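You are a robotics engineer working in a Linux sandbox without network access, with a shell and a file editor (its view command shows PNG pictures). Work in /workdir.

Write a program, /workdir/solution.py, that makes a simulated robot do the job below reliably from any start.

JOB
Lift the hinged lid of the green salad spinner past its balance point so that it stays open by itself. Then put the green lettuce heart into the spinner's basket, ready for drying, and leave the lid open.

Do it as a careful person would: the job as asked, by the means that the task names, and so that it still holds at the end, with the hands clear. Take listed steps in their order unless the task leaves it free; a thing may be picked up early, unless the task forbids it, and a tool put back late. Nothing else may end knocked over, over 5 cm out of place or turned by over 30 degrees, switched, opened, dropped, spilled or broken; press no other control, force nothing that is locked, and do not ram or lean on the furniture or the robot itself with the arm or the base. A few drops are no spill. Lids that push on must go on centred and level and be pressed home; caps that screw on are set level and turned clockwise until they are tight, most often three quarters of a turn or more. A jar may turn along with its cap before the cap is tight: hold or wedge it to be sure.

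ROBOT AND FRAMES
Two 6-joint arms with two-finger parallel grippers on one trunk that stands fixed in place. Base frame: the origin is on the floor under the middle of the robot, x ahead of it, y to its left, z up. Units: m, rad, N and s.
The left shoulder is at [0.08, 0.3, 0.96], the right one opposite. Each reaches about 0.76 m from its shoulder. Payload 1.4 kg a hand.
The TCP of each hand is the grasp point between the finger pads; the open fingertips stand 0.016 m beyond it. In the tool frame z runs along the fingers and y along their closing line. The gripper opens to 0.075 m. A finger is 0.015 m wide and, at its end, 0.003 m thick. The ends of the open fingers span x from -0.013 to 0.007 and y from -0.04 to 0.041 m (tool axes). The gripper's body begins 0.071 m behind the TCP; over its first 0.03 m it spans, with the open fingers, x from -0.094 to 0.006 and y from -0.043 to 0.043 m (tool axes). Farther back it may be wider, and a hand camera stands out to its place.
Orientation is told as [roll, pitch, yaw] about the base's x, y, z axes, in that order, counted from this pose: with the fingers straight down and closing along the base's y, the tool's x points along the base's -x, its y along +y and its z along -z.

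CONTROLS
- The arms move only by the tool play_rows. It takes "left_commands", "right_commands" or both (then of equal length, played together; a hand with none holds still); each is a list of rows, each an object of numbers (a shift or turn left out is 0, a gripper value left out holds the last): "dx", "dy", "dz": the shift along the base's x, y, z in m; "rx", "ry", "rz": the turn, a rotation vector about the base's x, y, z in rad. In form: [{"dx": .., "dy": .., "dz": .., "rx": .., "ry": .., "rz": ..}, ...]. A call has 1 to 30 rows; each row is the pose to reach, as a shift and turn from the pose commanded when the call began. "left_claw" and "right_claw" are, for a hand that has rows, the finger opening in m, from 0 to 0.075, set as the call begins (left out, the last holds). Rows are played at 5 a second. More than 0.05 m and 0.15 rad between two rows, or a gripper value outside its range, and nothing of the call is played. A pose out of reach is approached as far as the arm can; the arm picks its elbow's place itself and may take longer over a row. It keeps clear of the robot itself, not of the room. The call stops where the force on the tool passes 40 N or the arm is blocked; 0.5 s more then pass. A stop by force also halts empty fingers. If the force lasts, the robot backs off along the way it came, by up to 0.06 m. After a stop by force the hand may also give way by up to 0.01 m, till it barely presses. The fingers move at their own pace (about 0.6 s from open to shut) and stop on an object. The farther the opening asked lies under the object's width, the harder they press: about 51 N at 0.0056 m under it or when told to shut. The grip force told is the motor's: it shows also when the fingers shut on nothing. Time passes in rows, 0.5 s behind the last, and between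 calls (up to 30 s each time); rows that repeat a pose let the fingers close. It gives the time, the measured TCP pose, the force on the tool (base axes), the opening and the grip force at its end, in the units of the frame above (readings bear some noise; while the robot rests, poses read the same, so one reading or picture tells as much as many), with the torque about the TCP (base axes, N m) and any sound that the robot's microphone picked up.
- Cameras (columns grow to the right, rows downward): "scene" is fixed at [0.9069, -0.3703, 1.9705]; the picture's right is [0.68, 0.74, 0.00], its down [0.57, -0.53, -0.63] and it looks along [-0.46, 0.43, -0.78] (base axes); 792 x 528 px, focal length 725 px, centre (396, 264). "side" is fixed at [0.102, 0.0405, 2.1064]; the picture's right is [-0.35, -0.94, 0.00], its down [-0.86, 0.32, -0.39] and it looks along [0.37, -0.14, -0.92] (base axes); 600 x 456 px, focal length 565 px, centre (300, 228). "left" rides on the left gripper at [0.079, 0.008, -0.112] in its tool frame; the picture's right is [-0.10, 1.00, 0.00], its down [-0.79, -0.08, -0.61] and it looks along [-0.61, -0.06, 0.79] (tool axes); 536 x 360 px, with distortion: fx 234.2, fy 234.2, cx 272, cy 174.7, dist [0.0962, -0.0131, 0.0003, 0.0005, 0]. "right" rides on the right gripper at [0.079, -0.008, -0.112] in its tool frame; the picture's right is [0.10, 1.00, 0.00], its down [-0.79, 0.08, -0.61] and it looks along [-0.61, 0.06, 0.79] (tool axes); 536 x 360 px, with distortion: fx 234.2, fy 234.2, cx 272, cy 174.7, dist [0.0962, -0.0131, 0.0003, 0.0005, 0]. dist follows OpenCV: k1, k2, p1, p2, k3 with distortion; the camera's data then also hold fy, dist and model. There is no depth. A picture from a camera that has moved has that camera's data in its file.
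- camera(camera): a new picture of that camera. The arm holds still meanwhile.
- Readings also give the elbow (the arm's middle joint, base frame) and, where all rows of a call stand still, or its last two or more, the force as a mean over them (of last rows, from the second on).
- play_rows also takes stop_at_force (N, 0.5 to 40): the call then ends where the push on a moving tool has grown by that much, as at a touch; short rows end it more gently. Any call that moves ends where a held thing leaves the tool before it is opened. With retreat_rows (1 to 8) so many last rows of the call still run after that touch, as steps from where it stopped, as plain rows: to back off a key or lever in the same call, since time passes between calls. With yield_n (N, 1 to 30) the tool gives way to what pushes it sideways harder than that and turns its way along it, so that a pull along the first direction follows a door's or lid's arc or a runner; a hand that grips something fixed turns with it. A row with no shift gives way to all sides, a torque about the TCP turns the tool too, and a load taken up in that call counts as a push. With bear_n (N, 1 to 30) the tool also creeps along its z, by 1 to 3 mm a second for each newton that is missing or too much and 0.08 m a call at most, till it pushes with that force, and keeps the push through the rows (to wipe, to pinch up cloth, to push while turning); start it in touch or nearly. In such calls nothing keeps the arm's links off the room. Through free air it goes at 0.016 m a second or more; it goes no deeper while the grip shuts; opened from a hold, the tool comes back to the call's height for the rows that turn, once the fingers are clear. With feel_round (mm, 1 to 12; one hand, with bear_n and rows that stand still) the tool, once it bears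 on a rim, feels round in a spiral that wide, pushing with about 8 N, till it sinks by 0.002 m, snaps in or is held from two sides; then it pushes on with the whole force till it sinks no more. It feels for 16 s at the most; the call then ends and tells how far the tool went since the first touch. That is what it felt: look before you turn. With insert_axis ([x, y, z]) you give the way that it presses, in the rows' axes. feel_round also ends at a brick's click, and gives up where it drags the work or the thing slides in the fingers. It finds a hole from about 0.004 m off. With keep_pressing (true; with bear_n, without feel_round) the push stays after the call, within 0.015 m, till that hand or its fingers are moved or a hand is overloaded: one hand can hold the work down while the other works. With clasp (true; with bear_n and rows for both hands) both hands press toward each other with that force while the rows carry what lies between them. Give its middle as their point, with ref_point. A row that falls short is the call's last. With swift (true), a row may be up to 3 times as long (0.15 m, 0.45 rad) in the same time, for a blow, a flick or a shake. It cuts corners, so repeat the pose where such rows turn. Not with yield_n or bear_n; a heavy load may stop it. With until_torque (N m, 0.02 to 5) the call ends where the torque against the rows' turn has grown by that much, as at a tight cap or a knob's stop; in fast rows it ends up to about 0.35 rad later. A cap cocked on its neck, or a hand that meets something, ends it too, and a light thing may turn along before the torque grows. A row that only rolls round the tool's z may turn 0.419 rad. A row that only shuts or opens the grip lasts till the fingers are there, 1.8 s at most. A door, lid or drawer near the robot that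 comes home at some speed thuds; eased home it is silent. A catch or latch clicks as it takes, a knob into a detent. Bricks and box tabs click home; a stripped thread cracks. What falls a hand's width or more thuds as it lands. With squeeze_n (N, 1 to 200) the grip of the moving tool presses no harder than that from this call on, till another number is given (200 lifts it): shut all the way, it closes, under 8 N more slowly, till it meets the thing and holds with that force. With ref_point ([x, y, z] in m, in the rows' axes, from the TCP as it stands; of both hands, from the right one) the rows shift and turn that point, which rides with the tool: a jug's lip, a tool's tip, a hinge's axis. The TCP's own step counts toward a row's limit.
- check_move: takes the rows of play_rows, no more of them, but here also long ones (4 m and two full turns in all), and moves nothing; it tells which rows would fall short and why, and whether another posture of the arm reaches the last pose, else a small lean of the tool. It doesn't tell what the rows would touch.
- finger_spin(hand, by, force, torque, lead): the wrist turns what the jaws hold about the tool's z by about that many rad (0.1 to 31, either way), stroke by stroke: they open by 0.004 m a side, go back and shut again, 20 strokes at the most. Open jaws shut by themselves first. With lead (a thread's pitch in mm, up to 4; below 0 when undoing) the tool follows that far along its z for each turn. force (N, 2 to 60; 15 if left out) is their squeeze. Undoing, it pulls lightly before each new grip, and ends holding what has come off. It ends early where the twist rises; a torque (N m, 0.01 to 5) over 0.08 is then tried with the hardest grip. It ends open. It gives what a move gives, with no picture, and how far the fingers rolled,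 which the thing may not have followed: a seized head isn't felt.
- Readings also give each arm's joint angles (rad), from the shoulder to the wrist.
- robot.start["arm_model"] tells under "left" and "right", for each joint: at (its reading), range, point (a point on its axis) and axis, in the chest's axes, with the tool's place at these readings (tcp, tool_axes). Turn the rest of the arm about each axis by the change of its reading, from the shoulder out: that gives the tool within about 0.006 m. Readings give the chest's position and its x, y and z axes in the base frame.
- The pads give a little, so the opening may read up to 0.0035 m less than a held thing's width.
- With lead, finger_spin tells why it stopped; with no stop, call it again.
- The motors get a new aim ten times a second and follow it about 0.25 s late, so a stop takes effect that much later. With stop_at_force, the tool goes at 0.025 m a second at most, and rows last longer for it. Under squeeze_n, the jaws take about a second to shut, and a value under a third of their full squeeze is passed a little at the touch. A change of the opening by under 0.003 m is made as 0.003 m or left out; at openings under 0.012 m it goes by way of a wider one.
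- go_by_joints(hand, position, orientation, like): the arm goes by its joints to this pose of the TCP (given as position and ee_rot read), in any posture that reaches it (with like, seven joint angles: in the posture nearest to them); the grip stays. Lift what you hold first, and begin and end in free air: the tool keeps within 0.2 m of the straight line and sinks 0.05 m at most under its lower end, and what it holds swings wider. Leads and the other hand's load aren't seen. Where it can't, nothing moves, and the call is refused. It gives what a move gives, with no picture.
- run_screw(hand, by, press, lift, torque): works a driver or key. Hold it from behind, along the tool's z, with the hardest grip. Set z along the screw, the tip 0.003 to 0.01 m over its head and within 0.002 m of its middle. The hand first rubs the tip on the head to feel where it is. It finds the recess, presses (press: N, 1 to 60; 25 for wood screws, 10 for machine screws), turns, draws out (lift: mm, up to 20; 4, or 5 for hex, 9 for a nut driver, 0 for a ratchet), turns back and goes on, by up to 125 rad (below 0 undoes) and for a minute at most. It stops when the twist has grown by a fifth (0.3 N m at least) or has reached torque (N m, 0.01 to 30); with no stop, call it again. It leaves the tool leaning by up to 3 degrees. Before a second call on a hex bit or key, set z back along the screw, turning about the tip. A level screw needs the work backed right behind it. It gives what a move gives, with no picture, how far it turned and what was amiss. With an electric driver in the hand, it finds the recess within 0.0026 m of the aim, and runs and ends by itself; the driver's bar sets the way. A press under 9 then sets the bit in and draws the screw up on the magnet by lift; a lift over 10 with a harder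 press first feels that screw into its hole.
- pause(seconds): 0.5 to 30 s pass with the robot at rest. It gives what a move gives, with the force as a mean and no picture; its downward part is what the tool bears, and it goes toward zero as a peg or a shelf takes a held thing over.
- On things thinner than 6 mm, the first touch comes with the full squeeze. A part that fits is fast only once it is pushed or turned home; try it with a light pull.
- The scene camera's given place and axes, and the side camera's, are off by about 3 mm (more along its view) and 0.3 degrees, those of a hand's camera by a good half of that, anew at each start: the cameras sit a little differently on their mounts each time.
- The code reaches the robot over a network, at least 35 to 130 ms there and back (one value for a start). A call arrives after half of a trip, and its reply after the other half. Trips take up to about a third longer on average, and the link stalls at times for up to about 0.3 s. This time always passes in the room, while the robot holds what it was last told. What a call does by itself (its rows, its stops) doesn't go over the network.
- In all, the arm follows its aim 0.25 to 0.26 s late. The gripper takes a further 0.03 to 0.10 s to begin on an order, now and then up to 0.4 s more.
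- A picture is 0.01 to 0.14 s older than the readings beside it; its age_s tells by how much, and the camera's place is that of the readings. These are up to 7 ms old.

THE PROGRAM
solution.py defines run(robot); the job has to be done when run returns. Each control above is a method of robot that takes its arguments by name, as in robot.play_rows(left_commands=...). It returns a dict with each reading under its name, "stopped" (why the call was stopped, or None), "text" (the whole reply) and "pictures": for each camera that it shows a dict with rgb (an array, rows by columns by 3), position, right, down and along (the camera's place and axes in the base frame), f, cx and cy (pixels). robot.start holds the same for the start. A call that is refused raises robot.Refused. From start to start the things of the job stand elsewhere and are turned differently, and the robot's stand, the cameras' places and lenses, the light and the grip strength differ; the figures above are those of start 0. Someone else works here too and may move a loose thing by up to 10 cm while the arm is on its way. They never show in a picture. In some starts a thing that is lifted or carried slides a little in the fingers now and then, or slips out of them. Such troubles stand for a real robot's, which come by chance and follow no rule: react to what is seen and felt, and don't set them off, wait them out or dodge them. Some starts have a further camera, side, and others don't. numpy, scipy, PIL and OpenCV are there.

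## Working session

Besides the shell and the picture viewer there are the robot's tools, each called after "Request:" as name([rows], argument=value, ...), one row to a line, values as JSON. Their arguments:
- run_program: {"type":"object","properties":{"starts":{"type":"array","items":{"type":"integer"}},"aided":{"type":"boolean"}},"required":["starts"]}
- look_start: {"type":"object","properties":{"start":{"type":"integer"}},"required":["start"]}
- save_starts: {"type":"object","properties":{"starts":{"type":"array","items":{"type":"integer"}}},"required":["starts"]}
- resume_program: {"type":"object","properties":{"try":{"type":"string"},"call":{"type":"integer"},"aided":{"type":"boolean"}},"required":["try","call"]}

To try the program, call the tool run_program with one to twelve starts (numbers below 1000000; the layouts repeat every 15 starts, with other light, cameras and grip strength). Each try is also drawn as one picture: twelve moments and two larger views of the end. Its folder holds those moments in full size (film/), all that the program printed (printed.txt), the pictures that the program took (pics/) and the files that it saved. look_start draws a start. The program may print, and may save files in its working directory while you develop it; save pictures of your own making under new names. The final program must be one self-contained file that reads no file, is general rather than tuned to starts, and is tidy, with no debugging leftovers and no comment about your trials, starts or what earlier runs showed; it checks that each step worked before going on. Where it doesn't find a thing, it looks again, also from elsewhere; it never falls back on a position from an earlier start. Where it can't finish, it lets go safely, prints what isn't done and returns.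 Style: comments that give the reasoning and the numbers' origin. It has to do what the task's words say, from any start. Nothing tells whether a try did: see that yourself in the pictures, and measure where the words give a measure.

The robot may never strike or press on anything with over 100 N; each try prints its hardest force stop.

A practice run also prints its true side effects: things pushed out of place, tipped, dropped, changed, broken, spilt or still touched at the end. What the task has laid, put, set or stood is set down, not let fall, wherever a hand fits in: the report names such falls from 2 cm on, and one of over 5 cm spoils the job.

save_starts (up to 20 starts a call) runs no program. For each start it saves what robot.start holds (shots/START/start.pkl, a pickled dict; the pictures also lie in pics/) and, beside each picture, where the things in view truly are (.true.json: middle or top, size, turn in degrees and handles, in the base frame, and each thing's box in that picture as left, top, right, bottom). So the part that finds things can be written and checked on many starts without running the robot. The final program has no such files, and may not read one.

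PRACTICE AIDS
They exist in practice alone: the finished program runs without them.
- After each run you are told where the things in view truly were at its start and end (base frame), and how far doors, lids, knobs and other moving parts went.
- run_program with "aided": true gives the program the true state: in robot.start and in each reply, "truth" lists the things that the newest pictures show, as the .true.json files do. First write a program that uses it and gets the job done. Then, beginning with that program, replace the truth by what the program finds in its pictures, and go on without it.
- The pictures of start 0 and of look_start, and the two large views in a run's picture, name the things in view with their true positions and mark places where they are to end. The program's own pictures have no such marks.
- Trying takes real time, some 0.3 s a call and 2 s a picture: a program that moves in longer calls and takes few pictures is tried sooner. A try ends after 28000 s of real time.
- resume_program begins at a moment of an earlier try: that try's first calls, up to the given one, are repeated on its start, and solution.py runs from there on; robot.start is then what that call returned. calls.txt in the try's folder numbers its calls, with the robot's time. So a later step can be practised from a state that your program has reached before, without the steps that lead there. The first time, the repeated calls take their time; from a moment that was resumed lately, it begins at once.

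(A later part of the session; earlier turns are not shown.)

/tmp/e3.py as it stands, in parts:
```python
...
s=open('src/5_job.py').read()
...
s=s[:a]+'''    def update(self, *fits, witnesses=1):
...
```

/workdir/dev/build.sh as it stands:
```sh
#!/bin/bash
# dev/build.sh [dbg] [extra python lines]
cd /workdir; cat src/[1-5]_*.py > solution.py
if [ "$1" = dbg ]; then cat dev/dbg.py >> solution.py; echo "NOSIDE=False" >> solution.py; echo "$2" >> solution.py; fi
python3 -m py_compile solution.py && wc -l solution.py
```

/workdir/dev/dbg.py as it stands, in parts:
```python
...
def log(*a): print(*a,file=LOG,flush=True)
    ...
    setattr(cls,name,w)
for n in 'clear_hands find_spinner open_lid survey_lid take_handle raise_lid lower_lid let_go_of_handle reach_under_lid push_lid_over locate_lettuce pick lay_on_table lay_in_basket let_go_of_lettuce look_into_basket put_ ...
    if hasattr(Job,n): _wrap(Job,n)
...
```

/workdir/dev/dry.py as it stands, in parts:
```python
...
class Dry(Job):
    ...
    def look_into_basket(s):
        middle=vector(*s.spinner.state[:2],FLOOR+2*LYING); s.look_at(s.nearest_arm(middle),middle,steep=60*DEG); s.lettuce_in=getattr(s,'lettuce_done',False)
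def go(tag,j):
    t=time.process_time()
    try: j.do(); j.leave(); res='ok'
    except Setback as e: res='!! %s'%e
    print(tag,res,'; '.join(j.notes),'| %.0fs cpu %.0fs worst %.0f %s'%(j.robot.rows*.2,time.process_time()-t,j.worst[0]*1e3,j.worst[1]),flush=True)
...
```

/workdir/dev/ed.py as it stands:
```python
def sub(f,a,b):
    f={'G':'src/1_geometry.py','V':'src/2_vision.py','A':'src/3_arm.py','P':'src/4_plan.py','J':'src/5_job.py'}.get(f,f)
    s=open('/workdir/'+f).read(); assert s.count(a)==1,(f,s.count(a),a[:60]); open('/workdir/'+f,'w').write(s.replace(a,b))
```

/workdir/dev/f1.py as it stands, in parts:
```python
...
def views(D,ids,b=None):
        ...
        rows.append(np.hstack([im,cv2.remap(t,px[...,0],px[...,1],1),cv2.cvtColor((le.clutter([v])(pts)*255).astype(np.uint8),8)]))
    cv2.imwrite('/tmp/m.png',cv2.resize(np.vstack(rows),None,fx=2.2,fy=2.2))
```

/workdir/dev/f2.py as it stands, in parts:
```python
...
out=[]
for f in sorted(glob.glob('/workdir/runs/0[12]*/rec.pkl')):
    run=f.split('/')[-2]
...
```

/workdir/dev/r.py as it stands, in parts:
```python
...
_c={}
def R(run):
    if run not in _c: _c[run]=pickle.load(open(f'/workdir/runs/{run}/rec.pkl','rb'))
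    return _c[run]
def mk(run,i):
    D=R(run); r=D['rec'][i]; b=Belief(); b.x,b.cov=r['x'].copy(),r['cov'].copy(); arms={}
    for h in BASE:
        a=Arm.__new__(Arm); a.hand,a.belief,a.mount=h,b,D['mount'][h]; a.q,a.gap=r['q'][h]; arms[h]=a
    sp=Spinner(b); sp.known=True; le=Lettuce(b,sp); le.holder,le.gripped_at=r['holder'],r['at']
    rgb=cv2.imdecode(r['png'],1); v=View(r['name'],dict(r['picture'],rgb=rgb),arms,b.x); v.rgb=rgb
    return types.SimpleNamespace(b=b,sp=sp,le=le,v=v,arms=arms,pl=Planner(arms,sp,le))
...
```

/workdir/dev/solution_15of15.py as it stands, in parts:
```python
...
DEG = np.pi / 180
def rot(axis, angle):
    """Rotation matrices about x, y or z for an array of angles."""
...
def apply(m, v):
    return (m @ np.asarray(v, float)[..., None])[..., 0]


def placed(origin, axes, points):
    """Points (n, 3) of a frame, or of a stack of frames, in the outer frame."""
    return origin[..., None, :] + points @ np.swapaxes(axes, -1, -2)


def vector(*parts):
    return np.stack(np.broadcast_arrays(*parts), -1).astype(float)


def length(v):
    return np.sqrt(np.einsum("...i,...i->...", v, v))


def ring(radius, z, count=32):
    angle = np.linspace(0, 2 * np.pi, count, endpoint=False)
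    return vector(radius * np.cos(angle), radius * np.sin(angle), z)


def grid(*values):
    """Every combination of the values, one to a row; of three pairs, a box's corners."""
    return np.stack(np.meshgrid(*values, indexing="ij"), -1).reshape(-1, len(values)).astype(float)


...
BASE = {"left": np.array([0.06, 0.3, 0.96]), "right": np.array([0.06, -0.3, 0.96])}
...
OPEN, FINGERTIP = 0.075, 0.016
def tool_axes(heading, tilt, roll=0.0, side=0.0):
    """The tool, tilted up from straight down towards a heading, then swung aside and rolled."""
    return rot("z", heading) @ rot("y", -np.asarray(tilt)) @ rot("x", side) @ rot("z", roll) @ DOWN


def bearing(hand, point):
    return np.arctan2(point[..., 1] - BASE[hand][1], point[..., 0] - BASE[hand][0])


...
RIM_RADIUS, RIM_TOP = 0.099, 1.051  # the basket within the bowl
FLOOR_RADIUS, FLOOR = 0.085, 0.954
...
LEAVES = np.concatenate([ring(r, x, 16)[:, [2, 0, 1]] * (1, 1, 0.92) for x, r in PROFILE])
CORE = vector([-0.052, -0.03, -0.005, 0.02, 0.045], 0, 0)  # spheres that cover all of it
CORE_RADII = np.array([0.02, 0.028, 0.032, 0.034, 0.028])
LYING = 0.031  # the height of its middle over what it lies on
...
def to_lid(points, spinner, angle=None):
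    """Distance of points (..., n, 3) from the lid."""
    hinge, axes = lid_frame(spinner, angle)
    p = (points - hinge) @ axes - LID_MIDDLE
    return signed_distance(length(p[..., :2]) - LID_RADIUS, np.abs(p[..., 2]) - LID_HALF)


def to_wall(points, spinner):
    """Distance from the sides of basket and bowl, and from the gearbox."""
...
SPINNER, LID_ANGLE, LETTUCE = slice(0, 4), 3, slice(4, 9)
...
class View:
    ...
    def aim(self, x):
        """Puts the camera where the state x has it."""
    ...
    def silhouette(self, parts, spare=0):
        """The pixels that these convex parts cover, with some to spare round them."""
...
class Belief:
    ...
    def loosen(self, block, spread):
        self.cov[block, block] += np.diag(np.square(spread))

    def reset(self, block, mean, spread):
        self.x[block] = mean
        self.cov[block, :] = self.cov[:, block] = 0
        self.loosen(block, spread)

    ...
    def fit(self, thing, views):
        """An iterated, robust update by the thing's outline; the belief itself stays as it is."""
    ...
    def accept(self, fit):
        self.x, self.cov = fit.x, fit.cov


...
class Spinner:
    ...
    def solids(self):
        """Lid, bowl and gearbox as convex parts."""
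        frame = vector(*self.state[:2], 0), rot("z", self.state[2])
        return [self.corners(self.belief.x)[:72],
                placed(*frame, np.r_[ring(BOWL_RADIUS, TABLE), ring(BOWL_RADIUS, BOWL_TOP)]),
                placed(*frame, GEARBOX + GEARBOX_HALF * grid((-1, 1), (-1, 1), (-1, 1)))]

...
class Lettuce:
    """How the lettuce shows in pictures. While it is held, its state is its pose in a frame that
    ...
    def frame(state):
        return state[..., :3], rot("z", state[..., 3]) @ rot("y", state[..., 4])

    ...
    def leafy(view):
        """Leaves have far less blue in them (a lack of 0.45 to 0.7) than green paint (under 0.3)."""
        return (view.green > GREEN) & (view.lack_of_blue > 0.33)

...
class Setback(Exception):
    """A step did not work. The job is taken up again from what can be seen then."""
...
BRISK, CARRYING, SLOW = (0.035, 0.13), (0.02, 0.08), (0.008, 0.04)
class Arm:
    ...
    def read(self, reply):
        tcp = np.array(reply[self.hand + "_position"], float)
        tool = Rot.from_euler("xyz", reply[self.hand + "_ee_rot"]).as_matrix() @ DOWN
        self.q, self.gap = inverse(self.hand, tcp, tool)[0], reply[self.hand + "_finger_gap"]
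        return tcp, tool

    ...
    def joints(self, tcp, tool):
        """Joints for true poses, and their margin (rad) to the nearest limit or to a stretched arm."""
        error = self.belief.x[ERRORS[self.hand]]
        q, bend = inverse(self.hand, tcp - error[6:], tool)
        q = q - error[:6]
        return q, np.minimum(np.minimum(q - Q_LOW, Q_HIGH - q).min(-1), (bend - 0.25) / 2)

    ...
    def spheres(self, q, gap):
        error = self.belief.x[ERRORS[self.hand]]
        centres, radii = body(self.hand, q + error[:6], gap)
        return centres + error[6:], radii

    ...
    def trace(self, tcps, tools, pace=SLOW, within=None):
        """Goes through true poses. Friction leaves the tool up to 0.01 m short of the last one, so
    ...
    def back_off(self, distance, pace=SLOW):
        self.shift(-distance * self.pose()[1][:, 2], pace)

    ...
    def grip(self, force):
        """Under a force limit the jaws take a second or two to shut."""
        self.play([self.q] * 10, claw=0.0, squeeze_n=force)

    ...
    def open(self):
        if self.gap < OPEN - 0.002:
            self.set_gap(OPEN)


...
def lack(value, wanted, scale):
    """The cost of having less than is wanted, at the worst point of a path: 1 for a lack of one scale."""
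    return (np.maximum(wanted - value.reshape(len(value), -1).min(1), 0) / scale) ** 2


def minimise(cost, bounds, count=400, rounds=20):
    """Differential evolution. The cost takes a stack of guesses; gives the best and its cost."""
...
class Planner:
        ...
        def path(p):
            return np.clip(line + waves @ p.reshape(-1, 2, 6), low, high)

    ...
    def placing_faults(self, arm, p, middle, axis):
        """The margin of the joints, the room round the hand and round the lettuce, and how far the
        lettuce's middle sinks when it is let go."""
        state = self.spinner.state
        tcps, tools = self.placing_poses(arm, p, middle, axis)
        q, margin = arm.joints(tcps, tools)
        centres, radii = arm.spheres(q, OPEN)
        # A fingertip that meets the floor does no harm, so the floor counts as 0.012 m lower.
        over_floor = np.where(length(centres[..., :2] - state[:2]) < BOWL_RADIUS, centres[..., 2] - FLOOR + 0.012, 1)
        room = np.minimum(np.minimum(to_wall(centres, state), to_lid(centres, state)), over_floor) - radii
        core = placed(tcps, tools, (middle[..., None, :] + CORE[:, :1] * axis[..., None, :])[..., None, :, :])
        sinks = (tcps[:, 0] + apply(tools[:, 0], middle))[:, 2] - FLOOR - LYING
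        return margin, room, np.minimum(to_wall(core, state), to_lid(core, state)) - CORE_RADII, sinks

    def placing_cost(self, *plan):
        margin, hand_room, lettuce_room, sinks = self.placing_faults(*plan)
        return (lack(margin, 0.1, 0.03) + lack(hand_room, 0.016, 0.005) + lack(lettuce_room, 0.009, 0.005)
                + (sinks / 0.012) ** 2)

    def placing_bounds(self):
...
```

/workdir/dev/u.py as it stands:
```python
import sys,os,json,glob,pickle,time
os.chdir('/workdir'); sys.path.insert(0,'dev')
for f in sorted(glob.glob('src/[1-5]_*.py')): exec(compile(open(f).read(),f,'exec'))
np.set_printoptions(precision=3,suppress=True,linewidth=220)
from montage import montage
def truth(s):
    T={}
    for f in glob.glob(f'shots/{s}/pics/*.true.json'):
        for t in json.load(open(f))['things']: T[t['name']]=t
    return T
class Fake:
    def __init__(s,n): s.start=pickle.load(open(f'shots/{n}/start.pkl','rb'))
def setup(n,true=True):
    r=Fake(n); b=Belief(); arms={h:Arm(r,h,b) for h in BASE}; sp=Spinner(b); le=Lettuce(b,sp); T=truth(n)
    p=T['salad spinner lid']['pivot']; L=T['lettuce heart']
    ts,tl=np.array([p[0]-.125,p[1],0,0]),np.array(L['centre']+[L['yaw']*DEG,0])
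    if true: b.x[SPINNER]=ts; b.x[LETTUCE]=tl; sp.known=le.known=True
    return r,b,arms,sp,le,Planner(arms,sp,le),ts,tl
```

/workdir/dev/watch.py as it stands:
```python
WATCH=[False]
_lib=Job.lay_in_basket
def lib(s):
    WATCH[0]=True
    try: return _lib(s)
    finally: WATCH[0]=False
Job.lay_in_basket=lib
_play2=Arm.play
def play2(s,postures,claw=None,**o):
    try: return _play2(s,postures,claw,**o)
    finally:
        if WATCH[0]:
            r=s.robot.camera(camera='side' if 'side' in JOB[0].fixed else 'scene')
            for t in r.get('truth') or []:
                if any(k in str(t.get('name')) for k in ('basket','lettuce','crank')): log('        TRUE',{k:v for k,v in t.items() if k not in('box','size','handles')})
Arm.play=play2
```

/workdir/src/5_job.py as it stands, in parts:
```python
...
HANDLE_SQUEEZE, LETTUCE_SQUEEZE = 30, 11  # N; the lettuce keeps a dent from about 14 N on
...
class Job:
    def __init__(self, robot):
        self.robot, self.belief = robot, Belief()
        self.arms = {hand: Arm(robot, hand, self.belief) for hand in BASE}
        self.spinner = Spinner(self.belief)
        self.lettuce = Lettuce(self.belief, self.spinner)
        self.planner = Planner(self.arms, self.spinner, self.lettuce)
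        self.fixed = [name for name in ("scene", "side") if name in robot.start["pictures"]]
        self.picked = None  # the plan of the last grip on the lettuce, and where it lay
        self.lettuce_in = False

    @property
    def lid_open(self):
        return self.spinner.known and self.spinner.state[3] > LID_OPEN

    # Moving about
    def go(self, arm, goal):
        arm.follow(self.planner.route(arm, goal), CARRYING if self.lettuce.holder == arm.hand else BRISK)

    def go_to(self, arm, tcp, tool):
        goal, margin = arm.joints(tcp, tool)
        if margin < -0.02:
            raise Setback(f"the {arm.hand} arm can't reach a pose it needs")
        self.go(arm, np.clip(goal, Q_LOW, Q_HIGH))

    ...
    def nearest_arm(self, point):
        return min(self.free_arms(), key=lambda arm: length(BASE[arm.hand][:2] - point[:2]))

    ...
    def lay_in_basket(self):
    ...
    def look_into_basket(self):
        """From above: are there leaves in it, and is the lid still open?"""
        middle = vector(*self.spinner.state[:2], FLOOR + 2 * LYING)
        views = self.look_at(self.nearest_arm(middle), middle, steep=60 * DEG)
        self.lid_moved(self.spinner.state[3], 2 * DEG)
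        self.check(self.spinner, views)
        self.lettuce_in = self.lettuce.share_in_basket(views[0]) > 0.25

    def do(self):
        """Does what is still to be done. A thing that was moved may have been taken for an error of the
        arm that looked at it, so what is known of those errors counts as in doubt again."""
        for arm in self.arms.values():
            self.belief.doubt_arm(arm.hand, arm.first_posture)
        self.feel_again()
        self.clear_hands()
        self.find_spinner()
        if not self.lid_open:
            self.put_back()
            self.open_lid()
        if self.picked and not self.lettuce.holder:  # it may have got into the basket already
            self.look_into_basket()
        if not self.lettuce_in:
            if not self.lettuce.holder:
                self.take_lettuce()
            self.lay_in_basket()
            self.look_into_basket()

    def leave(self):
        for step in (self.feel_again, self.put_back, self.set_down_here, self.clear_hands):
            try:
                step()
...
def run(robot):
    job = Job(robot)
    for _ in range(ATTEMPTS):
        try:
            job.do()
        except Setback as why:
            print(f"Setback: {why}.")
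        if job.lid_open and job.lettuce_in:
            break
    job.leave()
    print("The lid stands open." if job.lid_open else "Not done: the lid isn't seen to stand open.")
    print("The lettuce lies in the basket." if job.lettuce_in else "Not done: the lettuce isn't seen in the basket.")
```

```bash
cd /workdir && python - <<'EOF'
import sys; sys.path.insert(0,'dev')
from ed import sub
sub('V', '''        self.wood = (red > green - 5) & (green > 0.55 * red) & (blue < 0.88 * red + 35 * (green > 240)) & (red > 60)
''', '''        glare = green > 240  # pale wood may be overexposed, and then has no colour to tell it by
        self.wood = glare | (red > green - 5) & (green > 0.55 * red) & (blue < 0.88 * red) & (red > 60)
''')
sub('V', '''    def share_in_basket(self, view):
        """The leaves seen through the basket's opening, as a share of what a whole lettuce shows there."""
        view.aim(self.belief.x)
        x, y, yaw, _ = self.spinner.state
        opening = view.silhouette([ring(RIM_RADIUS - 0.008, RIM_TOP) + (x, y, 0)])
        # The green gearbox reaches a little way into the basket.
        gearbox = placed(vector(x, y, 0), rot("z", yaw), grid((-0.035, 0.035), (-0.12, -0.075), (0.99, RIM_TOP)))
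        opening &= 1 - (view.blind | view.silhouette([gearbox, self.spinner.solids()[0]], spare=2))
        return (opening & self.leafy(view)).sum() / max(view.silhouette([LEAVES + (x, y, FLOOR + LYING)]).sum(), 1)
''', '''    def over_basket(self, view, top):
        """The pixels that see into the basket's opening, or into the space over it up to this height."""
        view.aim(self.belief.x)
        x, y, yaw, _ = self.spinner.state
        space = np.r_[ring(RIM_RADIUS - 0.008, RIM_TOP), ring(RIM_RADIUS - 0.008, top)] + (x, y, 0)
        # The green gearbox reaches a little way into the basket.
        gearbox = placed(vector(x, y, 0), rot("z", yaw), grid((-0.035, 0.035), (-0.12, -0.075), (0.99, RIM_TOP)))
        hidden = view.blind | view.silhouette([gearbox, self.spinner.solids()[0]], spare=2)
        return view.silhouette([space]) & (1 - hidden)

    def share_in_basket(self, view):
        """The leaves seen through the basket's opening, as a share of what a whole lettuce shows there."""
        leaves = self.over_basket(view, RIM_TOP) & self.leafy(view)
        return leaves.sum() / max(view.silhouette([LEAVES + (*self.spinner.state[:2], FLOOR + LYING)]).sum(), 1)

    def pose_in_basket(self, view, pitches):
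        """The state on the basket's floor, with a pitch within these bounds, whose outline best covers
        the leaves seen; and the share of the two together in which they differ."""
        region = self.over_basket(view, FLOOR + 0.145)  # as high as it is long
        leaves = region & self.leafy(view)

        def state(p):
            height = resting_height(-np.sin(p[..., 3:]))
            return vector(*(self.spinner.state[:2] + p[..., :2]).T, FLOOR + height, p[..., 2], p[..., 3])

        def cost(p):
            frames = self.frame(state(p))
            outlines = (region & view.silhouette([corners]) for corners in placed(*frames, LEAVES))
            misfit = [cv2.countNonZero(leaves ^ mask) / max(cv2.countNonZero(leaves | mask), 1) for mask in outlines]
            return misfit + lack(to_wall(placed(*frames, CORE), self.spinner.state) - CORE_RADII, -0.005, 0.03)

        best, misfit = minimise(cost, [(-0.07, 0.07), (-0.07, 0.07), (-np.pi, np.pi), pitches], 100, 12)
        return state(best), misfit
''')
sub('G', '''def lid_frame(spinner, angle=None):''', '''def resting_height(rise):
    """The same when its axis rises by so much (..., 1) of its length."""
    return (CORE_RADII - CORE[:, 0] * rise).max(-1) - CORE_RADII.max() + LYING


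def lid_frame(spinner, angle=None):''')
sub('P', '''        touching = (CORE_RADII - CORE[:, 0] * apply(tool, axis)[:, 2:]).max(1) - CORE_RADII.max() + LYING
        tcp = vector(state[0] + p[:, 3], state[1] + p[:, 4], FLOOR + touching + p[:, 5]) - apply(tool, middle)
''', '''        touching = FLOOR + resting_height(apply(tool, axis)[:, 2:])
        tcp = vector(state[0] + p[:, 3], state[1] + p[:, 4], touching + p[:, 5]) - apply(tool, middle)
''')
EOF
cat > dev/f4.py <<'EOF'
from r import *
import r as _r, time
ims=[]
for f in sorted(glob.glob('/workdir/runs/0[12]*/rec.pkl')):
    run=f.split('/')[-2]
    if len(sys.argv)>1 and not any(a in run for a in sys.argv[1:]): continue
    try: D=R(run)
    except Exception as e: continue
    rec=D['rec']
    if len(rec[0]['x'])!=39 or rec[-1]['name'] not in BASE or 'share' not in ''.join(open(f.replace('rec.pkl','log.txt')).readlines()[-6:]): _r._c.clear(); continue
    m=mk(run,len(rec)-1); v=m.v; m.b.reset(slice(3,4),m.b.x[3],[2*DEG]); m.b.loosen(SPINNER,[.003,.003,1.5*DEG,0]); m.b.accept(m.b.fit(m.sp,[v]))
    t=time.process_time()
    a,ca=m.le.pose_in_basket(v,(-10*DEG,10*DEG)); b,cb=m.le.pose_in_basket(v,(-90*DEG,-50*DEG))
    print(run,'share %.2f'%m.le.share_in_basket(v),'lying %.2f standing %.2f'%(ca,cb),'diff %.2f'%(cb-ca),a[:3],b[:3],(b[3:]/DEG).round(),'%.1fs'%(time.process_time()-t),flush=True)
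    im=v.rgb[:,:,::-1].copy()
    for s,col in((a,(255,0,255)),(b,(255,255,0))): cv2.drawContours(im,cv2.findContours(v.silhouette([placed(*m.le.frame(s),LEAVES)]),0,1)[0],-1,col,1)
    cv2.drawContours(im,cv2.findContours(m.le.over_basket(v,FLOOR+.145),0,1)[0],-1,(0,0,255),1)
    cv2.putText(im,run[2:].replace('start',''),(150,215),0,.6,(255,0,0),2); ims.append(im[:220,140:400]); _r._c.clear()
ims=ims[-28:]; ims+=[0*ims[0]]*(-len(ims)%7)
cv2.imwrite('/tmp/m.png',np.vstack([np.hstack(ims[i:i+7]) for i in range(0,len(ims),7)]))
EOF
cd dev && python f4.py
```

```text
012_start0 share 0.88 lying 0.10 standing 0.28 diff 0.18 [0.57  0.043 0.984] [0.549 0.04  1.011] [116. -50.] 0.3s
012_start1 share 0.91 lying 0.06 standing 0.17 diff 0.11 [0.576 0.001 0.986] [0.557 0.006 1.011] [-117.  -50.] 0.2s
012_start11 share 0.90 lying 0.07 standing 0.16 diff 0.09 [ 0.577 -0.108  0.987] [ 0.561 -0.13   1.019] [132. -66.] 0.2s
012_start12 share 0.93 lying 0.14 standing 0.14 diff 0.01 [ 0.585 -0.088  0.985] [ 0.57  -0.117  1.012] [123. -52.] 0.2s
012_start4 share 1.01 lying 0.11 standing 0.21 diff 0.10 [0.577 0.018 0.988] [0.554 0.039 1.023] [-126.  -88.] 0.2s
012_start6 share 0.94 lying 0.12 standing 0.13 diff 0.01 [ 0.637 -0.143  0.985] [ 0.622 -0.17   1.012] [131. -52.] 0.2s
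013_start22 share 1.03 lying 0.11 standing 0.21 diff 0.10 [0.58  0.015 0.985] [0.555 0.039 1.022] [-124.  -76.] 0.2s
013_start23 share 0.92 lying 0.07 standing 0.20 diff 0.14 [0.569 0.011 0.985] [0.549 0.013 1.011] [-91. -50.] 0.2s
013_start24 share 1.00 lying 0.16 standing 0.20 diff 0.04 [0.579 0.007 0.984] [0.55  0.037 1.023] [-132.  -84.] 0.2s
013_start25 share 0.88 lying 0.09 standing 0.23 diff 0.14 [ 0.582 -0.049  0.985] [ 0.56  -0.052  1.011] [116. -51.] 0.2s
013_start28 share 0.91 lying 0.10 standing 0.09 diff -0.01 [ 0.559 -0.039  0.985] [ 0.537 -0.056  1.017] [ -5. -62.] 0.2s
013_start29 share 0.97 lying 0.12 standing 0.20 diff 0.08 [0.578 0.055 0.985] [0.556 0.079 1.019] [-122.  -68.] 0.2s
013_start35 share 0.90 lying 0.18 standing 0.22 diff 0.03 [ 0.568 -0.012  0.988] [0.555 0.021 1.017] [-141.  -63.] 0.2s
013_start36 share 0.89 lying 0.14 standing 0.20 diff 0.07 [ 0.632 -0.157  0.984] [ 0.616 -0.174  1.012] [122. -51.] 0.3s
013_start37 share 1.00 lying 0.08 standing 0.11 diff 0.04 [ 0.579 -0.004  0.984] [0.567 0.014 1.011] [-139.  -51.] 0.3s
013_start42 share 0.95 lying 0.07 standing 0.12 diff 0.05 [ 0.584 -0.102  0.984] [ 0.571 -0.119  1.011] [126. -50.] 0.2s
013_start44 share 0.98 lying 0.11 standing 0.19 diff 0.08 [0.578 0.056 0.984] [0.56  0.077 1.016] [-121.  -60.] 0.3s
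014_start48 share 0.99 lying 0.09 standing 0.32 diff 0.23 [ 0.542 -0.002  0.984] [0.551 0.018 1.011] [175. -50.] 0.2s
014_start49 share 0.84 lying 0.09 standing 0.27 diff 0.18 [0.588 0.002 0.987] [ 0.57  -0.018  1.011] [121. -50.] 0.3s
014_start52 share 0.92 lying 0.12 standing 0.24 diff 0.13 [0.568 0.001 0.983] [ 0.562 -0.024  1.011] [151. -50.] 0.3s
014_start53 share 1.00 lying 0.13 standing 0.20 diff 0.07 [0.577 0.017 0.985] [0.556 0.039 1.02 ] [-128.  -71.] 0.2s
014_start54 share 0.85 lying 0.09 standing 0.18 diff 0.09 [0.568 0.003 0.984] [0.548 0.013 1.012] [-113.  -52.] 0.3s
014_start56 share 0.89 lying 0.09 standing 0.17 diff 0.08 [ 0.584 -0.1    0.986] [ 0.569 -0.12   1.015] [138. -57.] 0.3s
017_start62 share 0.82 lying 0.08 standing 0.29 diff 0.20 [ 0.574 -0.001  0.984] [ 0.554 -0.015  1.011] [126. -50.] 0.3s
017_start64 share 0.99 lying 0.13 standing 0.21 diff 0.08 [0.579 0.017 0.986] [0.559 0.042 1.019] [-131.  -68.] 0.3s
017_start67 share 0.94 lying 0.15 standing 0.21 diff 0.06 [0.576 0.003 0.988] [0.559 0.026 1.017] [-134.  -63.] 0.3s
017_start72 share 0.85 lying 0.09 standing 0.19 diff 0.10 [ 0.588 -0.1    0.984] [ 0.568 -0.1    1.011] [108. -50.] 0.3s
017_start73 share 0.83 lying 0.13 standing 0.29 diff 0.16 [ 0.556 -0.014  0.985] [ 0.54  -0.029  1.011] [117. -50.] 0.3s
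018_start105 share 1.02 lying 0.11 standing 0.20 diff 0.08 [0.58  0.065 0.986] [0.557 0.088 1.02 ] [-125.  -70.] 0.3s
018_start106 share 0.98 lying 0.10 standing 0.19 diff 0.09 [0.577 0.01  0.984] [0.562 0.034 1.015] [-131.  -59.] 0.3s
018_start107 share 0.86 lying 0.07 standing 0.15 diff 0.08 [ 0.576 -0.013  0.986] [ 0.563 -0.039  1.013] [129. -53.] 0.3s
018_start108 share 1.02 lying 0.17 standing 0.21 diff 0.04 [0.578 0.015 0.984] [0.557 0.047 1.021] [-124.  -76.] 0.3s
018_start109 share 0.90 lying 0.14 standing 0.23 diff 0.09 [ 0.578 -0.004  0.986] [0.567 0.02  1.015] [-140.  -58.] 0.3s
018_start110 share 0.98 lying 0.09 standing 0.17 diff 0.08 [0.584 0.001 0.985] [ 0.571 -0.03   1.011] [121. -50.] 0.3s
018_start111 share 1.00 lying 0.07 standing 0.13 diff 0.07 [ 0.623 -0.157  0.985] [ 0.607 -0.174  1.012] [109. -51.] 0.3s
018_start112 share 0.89 lying 0.13 standing 0.18 diff 0.05 [0.578 0.001 0.988] [0.565 0.026 1.016] [-153.  -61.] 0.3s
018_start113 share 0.88 lying 0.09 standing 0.28 diff 0.19 [0.573 0.007 0.988] [0.555 0.006 1.011] [-101.  -50.] 0.3s
018_start114 share 0.90 lying 0.07 standing 0.22 diff 0.15 [ 0.577 -0.006  0.988] [ 0.561 -0.003  1.011] [-129.  -50.] 0.3s
018_start115 share 0.93 lying 0.08 standing 0.15 diff 0.07 [ 0.581 -0.053  0.984] [ 0.568 -0.073  1.013] [130. -54.] 0.3s
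018_start117 share 0.97 lying 0.09 standing 0.17 diff 0.08 [ 0.571 -0.124  0.988] [ 0.543 -0.143  1.023] [-44. -90.] 0.3s
019_start126 share 0.97 lying 0.08 standing 0.23 diff 0.15 [ 0.574 -0.107  0.983] [ 0.56  -0.12   1.011] [-70. -50.] 0.3s
019_start131 share 0.94 lying 0.06 standing 0.15 diff 0.09 [ 0.581 -0.103  0.985] [ 0.566 -0.124  1.015] [121. -58.] 0.3s
019_start60 share 1.00 lying 0.14 standing 0.18 diff 0.04 [0.563 0.053 0.984] [0.541 0.085 1.019] [-131.  -67.] 0.3s
019_start62 share 0.91 lying 0.21 standing 0.24 diff 0.02 [ 0.583 -0.     0.985] [0.564 0.032 1.018] [-133.  -64.] 0.3s
019_start64 share 0.97 lying 0.12 standing 0.21 diff 0.09 [0.574 0.016 0.984] [0.55  0.041 1.022] [-118.  -81.] 0.3s
019_start73 share 1.19 lying 0.06 standing 0.24 diff 0.17 [0.525 0.002 0.985] [0.513 0.019 1.011] [-118.  -50.] 0.3s
023_start156 share 1.01 lying 0.05 standing 0.12 diff 0.07 [ 0.63  -0.156  0.984] [ 0.614 -0.168  1.011] [126. -51.] 0.3s
023_start177 share 0.80 lying 0.61 standing 0.10 diff -0.51 [ 0.608 -0.102  0.984] [ 0.596 -0.092  1.023] [-45. -90.] 0.3s
```

View /tmp/m.png

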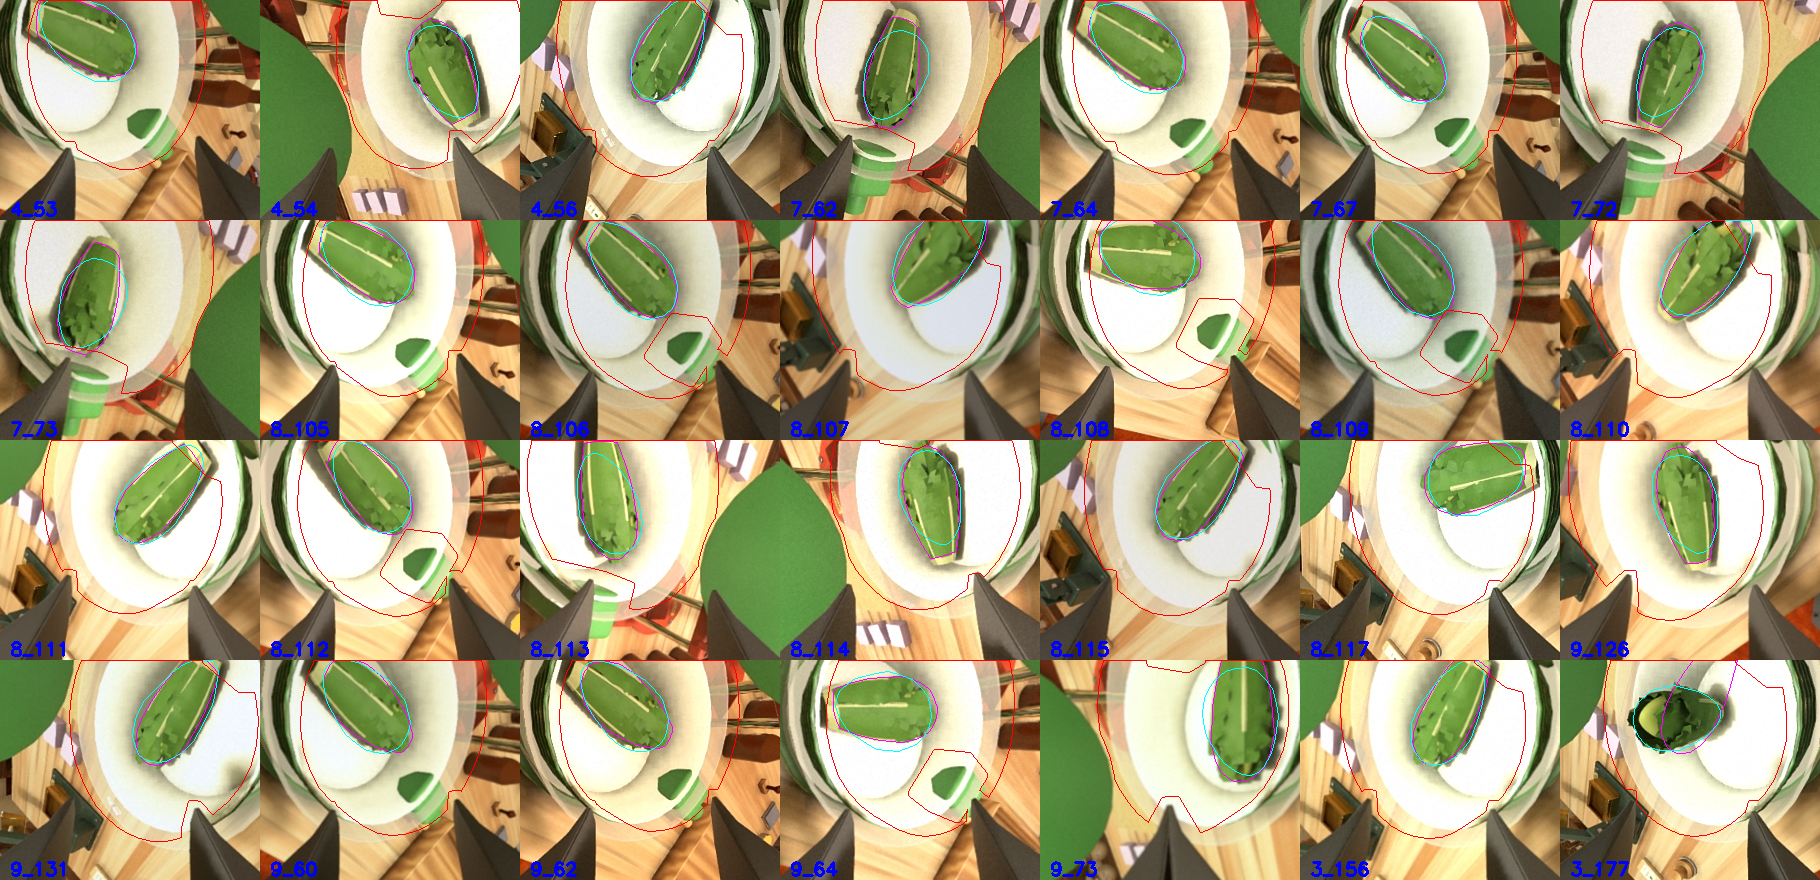

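```bash
cd /workdir && python - <<'EOF'
import sys; sys.path.insert(0,'dev')
from ed import sub
sub('V', '''    def pose_in_basket(self, view, pitches):
        """The state on the basket's floor, with a pitch within these bounds, whose outline best covers
        the leaves seen; and the share of the two together in which they differ."""
''', '''    def on_end_in_basket(self, view):
        """Its state if it stands on end on the basket's floor, else None. Outlines of it lying and
        standing are matched to the leaves seen; the right one misses about a tenth of the area."""
''')
sub('V', '''        best, misfit = minimise(cost, [(-0.07, 0.07), (-0.07, 0.07), (-np.pi, np.pi), pitches], 100, 12)
        return state(best), misfit
''', '''        anywhere = [(-0.07, 0.07), (-0.07, 0.07), (-np.pi, np.pi)]
        lying = minimise(cost, anywhere + [(-10 * DEG, 10 * DEG)], 100, 12)[1]
        best, standing = minimise(cost, anywhere + [(-90 * DEG, -50 * DEG)], 100, 12)
        return state(best) if standing < lying - 0.1 else None
''')
sub('P', '''        """The margin of the joints, the room round the hand and round the lettuce, and how far the
        lettuce's middle sinks when it is let go."""
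''', '''        """The margin of the joints, the room round the hand and round the lettuce, how far the
        lettuce's middle sinks when it is let go, and how steeply it rises from its stem then."""
''')
sub('P', '''        return margin, room, np.minimum(to_wall(core, state), to_lid(core, state)) - CORE_RADII, sinks
''', '''        lettuce_room = np.minimum(to_wall(core, state), to_lid(core, state)) - CORE_RADII
        return margin, room, lettuce_room, sinks, apply(tools[:, 0], axis)[:, 2]
''')
sub('P', '''        margin, hand_room, lettuce_room, sinks = self.placing_faults(*plan)
        return (lack(margin, 0.1, 0.03) + lack(hand_room, 0.016, 0.005) + lack(lettuce_room, 0.009, 0.005)
                + (sinks / 0.012) ** 2)
''', '''        """Stem first is a last resort: the thick end then lies in the open jaws, which can lift it upright."""
        margin, hand_room, lettuce_room, sinks, rise = self.placing_faults(*plan)
        return (lack(margin, 0.1, 0.03) + lack(hand_room, 0.016, 0.005) + lack(lettuce_room, 0.009, 0.005)
                + (sinks / 0.012) ** 2 + 10 * np.clip(rise / 0.3, 0, 1))
''')
sub('J', '''        self.lettuce_in = False

''', '''        self.lettuce_in, self.on_end = False, None  # is it in the basket; its state if it stands on end there

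''')
sub('J', '''    # Moving about
''', '''    @property
    def lettuce_laid(self):
        return self.lettuce_in and self.on_end is None

    # Moving about
''')
sub('J', '''        """From above: are there leaves in it, and is the lid still open?"""
''', '''        """From above: is the lettuce in it, does it lie flat, and is the lid still open?"""
''')
sub('J', '''        self.lettuce_in = self.lettuce.share_in_basket(views[0]) > 0.25
''', '''        self.lettuce_in = self.lettuce.share_in_basket(views[0]) > 0.25
        self.on_end = self.lettuce.on_end_in_basket(views[0]) if self.lettuce_in else None

    def tip_over(self):
        """On end, the lettuce stands out over the bowl. It is taken by its top and leant by 25 degrees
        towards the basket's middle; from 14 degrees on, its stem no longer holds it up."""
        state, (middle, axes) = self.spinner.state, self.lettuce.frame(self.on_end)
        arm, top, inward = self.nearest_arm(state), middle + 0.052 * axes[:, 0], state[:2] - middle[:2]
        tool = tool_axes(bearing(arm.hand, top), 40 * DEG)  # steeper it would meet the lid, flatter the bowl
        leant = top + vector(*(0.052 * inward / length(inward)), -0.012)
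        centres, radii = arm.spheres(arm.joints(np.array([top, leant]), tool)[0], OPEN)
        if (np.minimum(to_wall(centres, state), to_lid(centres, state)) < radii + 0.003).any():
            raise Setback("no hand can get at the lettuce")
        self.go_to(arm, top - 0.08 * tool[:, 2], tool)
        try:
            arm.trace(top, tool, within=0.003)
            arm.grip(LETTUCE_SQUEEZE)
            arm.trace(leant, tool, within=0.005)
        finally:
            arm.open()
            arm.back_off(0.08, CARRYING)
''')
sub('J', '''            self.lay_in_basket()
            self.look_into_basket()
''', '''            self.lay_in_basket()
            self.look_into_basket()
        if self.on_end is not None:
            self.tip_over()
            self.look_into_basket()
''')
sub('J', '''        if job.lid_open and job.lettuce_in:
''', '''        if job.lid_open and job.lettuce_laid:
''')
sub('J', '''    print("The lettuce lies in the basket." if job.lettuce_in else "Not done: the lettuce isn't seen in the basket.")
''', '''    print("The lettuce lies in the basket." if job.lettuce_laid else "Not done: no lettuce is seen lying in the basket.")
''')
EOF
sed -i "s/'clear_hands find_spinner/'tip_over clear_hands find_spinner/" dev/dbg.py
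cat >> dev/dbg.py <<'EOF'
_oe=Lettuce.on_end_in_basket
def oe(s,v): r=_oe(s,v); log('  on_end',r); return r
Lettuce.on_end_in_basket=oe
EOF
cat > dev/standtest.py <<'EOF'
_ji2=Job.__init__
def ji2(s,robot):
    _ji2(s,robot); s.picked=True
    for a in s.arms.values(): a.first_posture=np.array([0,.084,1.525,1.53,0,0])
Job.__init__=ji2
_tip=Job.tip_over
def tip(s):
    WATCH[0]=True
    try: return _tip(s)
    finally: WATCH[0]=False
Job.tip_over=tip
EOF
dev/build.sh dbg "$(cat dev/watch.py dev/standtest.py)"; awk 'length>120' src/*.py; tail -8 runs/023_start177/calls.txt; cd dev && python dry.py 'range(15)' | cut -c1-150
```

```text
1716 solution.py
    print("The lettuce lies in the basket." if job.lettuce_laid else "Not done: no lettuce is seen lying in the basket.")
85 126.2 s play_rows
86 126.3 s camera
87 130.6 s play_rows
88 130.7 s camera
89 135.3 s play_rows
90 139.7 s play_rows
91 139.9 s camera
92 144.4 s play_rows
0 ok lift l 0.3 push 0.6; pick l 8.1; turn l 1.8; pick l 1.5 | 125s cpu 23s worst -0 let_go_of_handle rest min 35 ends 35 302
1 ok lift l 0.3 push 0.5; pick l 12.3; turn l 3.4; pick l 4.2 | 130s cpu 25s worst -1 let_go_of_handle rest min 34 ends 35 339
2 ok lift l 0.3 push 0.5; pick l 14.5; turn l 4.4; pick l 3.7 | 121s cpu 24s worst -1 let_go_of_handle rest min 34 ends 35 339
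3 ok lift l 0.3 push 0.5; pick l 3.0 | 92s cpu 12s worst -1 let_go_of_handle rest min 34 ends 35 339
4 ok lift l 0.3 push 0.5; pick l 2.6 | 92s cpu 13s worst -1 lay_in_basket go_to min 39 ends 81 59
5 ok lift l 0.3 push 0.5; pick l 2.7 | 90s cpu 13s worst -1 let_go_of_handle rest min 34 ends 35 339
6 ok lift l 7.8 push 0.6; pick r 2.9 | 102s cpu 17s worst -8 let_go_of_handle rest min 14 ends 22 486
7 ok lift l 0.3 push 0.5; pick l 3.0 | 91s cpu 12s worst -1 let_go_of_handle rest min 34 ends 35 339
8 ok lift l 0.3 push 0.5; pick l 2.9 | 90s cpu 12s worst -1 let_go_of_handle rest min 34 ends 35 339
9 ok lift l 0.3 push 0.5; pick l 2.2 | 90s cpu 13s worst -1 let_go_of_handle rest min 34 ends 35 339
10 ok lift l 0.4 push 0.5; pick l 15.0; turn l 2.0; pick r 2.1 | 128s cpu 33s worst -2 let_go_of_handle rest min 32 ends 34 378
11 ok lift r 0.3 push 0.9; pick r 1.4 | 97s cpu 18s worst -2 push_lid_over rest min 22 ends 23 513
12 ok lift r 0.3 push 0.9; pick l 24.0; turn l 7.8; pick r 1.4 | 126s cpu 28s worst -2 push_lid_over rest min 22 ends 23 513
13 ok lift l 0.3 push 0.5; pick l 2.3 | 92s cpu 13s worst -1 let_go_of_handle rest min 34 ends 35 339
14 ok lift l 0.3 push 0.6; pick l 1.9 | 94s cpu 16s worst -0 lay_in_basket go_to min 40 ends 123 62src/3_arm.py:91: UserWarning: Gimbal lock detected. Setting third angle to zero since it is not possible to uniquely determine all angles.
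  played = self.play(way[:30])  # a call takes no more rows
src/3_arm.py:133: UserWarning: Gimbal lock detected. Setting third angle to zero since it is not possible to uniquely determine all angles.
  self.play([self.q] * 10, claw=0.0, squeeze_n=force)
```

Request:
resume_program(try="023_start177", call=92, aided=true)

```text
start 177: the program crashed; ended at 145 s after 0 calls; force stops 0; side effects: none; picture: runs/024_start177/film.png
truly, at the start (base frame, m): salad spinner lid middle [0.545, -0.1, 1.072], turned to -0.0 degrees (shut 0.0, open 100.0); lettuce heart middle [0.677, 0.113, 0.931], turned 124.0 degrees; felt waxing pad middle [0.499, 0.27, 0.925], turned 97.0 degrees; market tray middle [0.5, -0.6, 0.93], turned 90.0 degrees; comfrey packet middle [0.58, 0.42, 0.909], turned 86.0 degrees; salad spinner crank middle [0.55, -0.295, 0.977], turned to 0.0 degrees (shut 0.0, open 360.0); spinner basket middle [0.55, -0.1, 0.986], turned to 0.0 degrees (shut 0.0, open 360.0)
truly, at the end (base frame, m): salad spinner lid middle [0.688, -0.102, 1.2], turned to 96.0 degrees (shut 0.0, open 100.0); lettuce heart middle [0.596, -0.091, 1.024], turned 144.0 degrees; spinner basket top [0.548, -0.1, 0.954], turned -96.0 degrees; salad spinner crank middle [0.547, -0.295, 0.977], turned to -1.4 degrees (shut 0.0, open 360.0); felt waxing pad middle [0.499, 0.27, 0.925], turned 97.0 degrees; market tray middle [0.5, -0.6, 0.93], turned 90.0 degrees; comfrey packet middle [0.58, 0.42, 0.909], turned 86.0 degrees
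truly, parts that move: salad spinner lid turns from 0 (shut) to 100 (open) degrees: -0 at the start, -0 to 96 on the way, 96 at the end; salad spinner crank turns from 0 (shut) to 360 (open) degrees: 0 at the start, -1.4 to 0 on the way, -1.4 at the end; spinner basket turns from 0 (shut) to 360 (open) degrees: 0 at the start, -5.6 to 0 on the way, -5.6 at the end; bottle capper lever turns from 0 (shut) to 53 (open) degrees: -0 at the start, -0 to -0 on the way, -0 at the end; soap press lever turns from 0 (shut) to 53 (open) degrees: -0 at the start, -0 to -0 on the way, -0 at the end
st recent call last):
  File "solution.py", line 1664, in run
    try: _run(robot)
         ~~~~^^^^^^^
  File "solution.py", line 1584, in run
    job = Job(robot)
  File "solution.py", line 1708, in ji2
    _ji2(s,robot); s.picked=True
    ~~~~^^^^^^^^^
  File "solution.py", line 1656, in ji
    JOB[0]=s; _ji(s,robot)
              ~~~^^^^^^^^^
  File "solution.py", line 1169, in __init__
    self.arms = {hand: Arm(robot, hand, self.belief) for hand in BASE}
                       ~~~^^^^^^^^^^^^^^^^^^^^^^^^^^
  File "solution.py", line 679, in __init__
    place, axes = camera_pose(robot.start["pictures"][hand])
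                              ~~~~~~~~~~~~~~~~~~~~~~~^^^^^^
KeyError: 'left'

Traceback (most recent call last):
  File "solution.py", line 1666, in run
    finally: pickle.dump(dict(rec=REC,start={k:v for k,v in robot.start.items() if k not in('pictures','truth')},mount={h:a.mount for h,a in JOB[0].arms.items()}),open('rec.pkl','wb'))
                                                                                                                                             ^^^^^^^^^^^
AttributeError: 'Job' object has no attribute 'arms'
```

```bash
cd /workdir && python - <<'EOF'
s=open('dev/standtest.py').read()
s=s.replace("    _ji2(s,robot); s.picked=True","    robot.start['pictures']={c:robot.camera(camera=c)['pictures'][c] for c in ('left','right','scene','side')}\n    _ji2(s,robot); s.picked=True")
open('dev/standtest.py','w').write(s)
import sys; sys.path.insert(0,'dev')
from ed import sub
sub('J','''    print("The lettuce lies in the basket." if job.lettuce_laid else "Not done: no lettuce is seen lying in the basket.")
''','''    print("The lettuce lies in the basket." if job.lettuce_laid
          else "Not done: the lettuce isn't seen to lie in the basket.")
''')
EOF
dev/build.sh dbg "$(cat dev/watch.py dev/standtest.py)"
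```

```text
1718 solution.py
```

Request:
resume_program(try="023_start177", call=92, aided=true)

```text
start 177: the program ran to its end; ended at 226 s after 44 calls; force stops 0; side effects: none; picture: runs/025_start177/film.png
truly, at the start (base frame, m): salad spinner lid middle [0.545, -0.1, 1.072], turned to -0.0 degrees (shut 0.0, open 100.0); lettuce heart middle [0.677, 0.113, 0.931], turned 124.0 degrees; felt waxing pad middle [0.499, 0.27, 0.925], turned 97.0 degrees; market tray middle [0.5, -0.6, 0.93], turned 90.0 degrees; comfrey packet middle [0.58, 0.42, 0.909], turned 86.0 degrees; salad spinner crank middle [0.55, -0.295, 0.977], turned to 0.0 degrees (shut 0.0, open 360.0); spinner basket middle [0.55, -0.1, 0.986], turned to 0.0 degrees (shut 0.0, open 360.0)
truly, at the end (base frame, m): salad spinner lid middle [0.688, -0.102, 1.2], turned to 96.0 degrees (shut 0.0, open 100.0); lettuce heart middle [0.596, -0.091, 1.024], turned 144.0 degrees; spinner basket top [0.548, -0.1, 0.954], turned -96.0 degrees; salad spinner crank middle [0.547, -0.295, 0.977], turned to -1.4 degrees (shut 0.0, open 360.0); felt waxing pad middle [0.499, 0.27, 0.925], turned 97.0 degrees; market tray middle [0.5, -0.6, 0.93], turned 90.0 degrees; comfrey packet middle [0.58, 0.42, 0.909], turned 86.0 degrees
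truly, parts that move: salad spinner lid turns from 0 (shut) to 100 (open) degrees: -0 at the start, -0 to 96 on the way, 96 at the end; salad spinner crank turns from 0 (shut) to 360 (open) degrees: 0 at the start, -1.4 to 0 on the way, -1.4 at the end; spinner basket turns from 0 (shut) to 360 (open) degrees: 0 at the start, 0 to 0 on the way, 0 at the end; spinner basket turns from 0 (shut) to 360 (open) degrees: -5.6 at the start, -5.6 to -5.6 on the way, -5.6 at the end; bottle capper lever turns from 0 (shut) to 53 (open) degrees: -0 at the start, -0 to -0 on the way, -0 at the end
Setback: the right arm can't reach a pose it needs.
Setback: the right arm can't reach a pose it needs.
Setback: the right arm can't reach a pose it needs.
Setback: the right arm can't reach a pose it needs.
Setback: the right arm can't reach a pose it needs.
Setback: no hand can get at the lettuce.
Setback: the right arm can't reach a pose it needs.
Setback: the right arm can't reach a pose it needs.
The lid stands open.
Not done: the lettuce isn't seen to lie in the basket.
```

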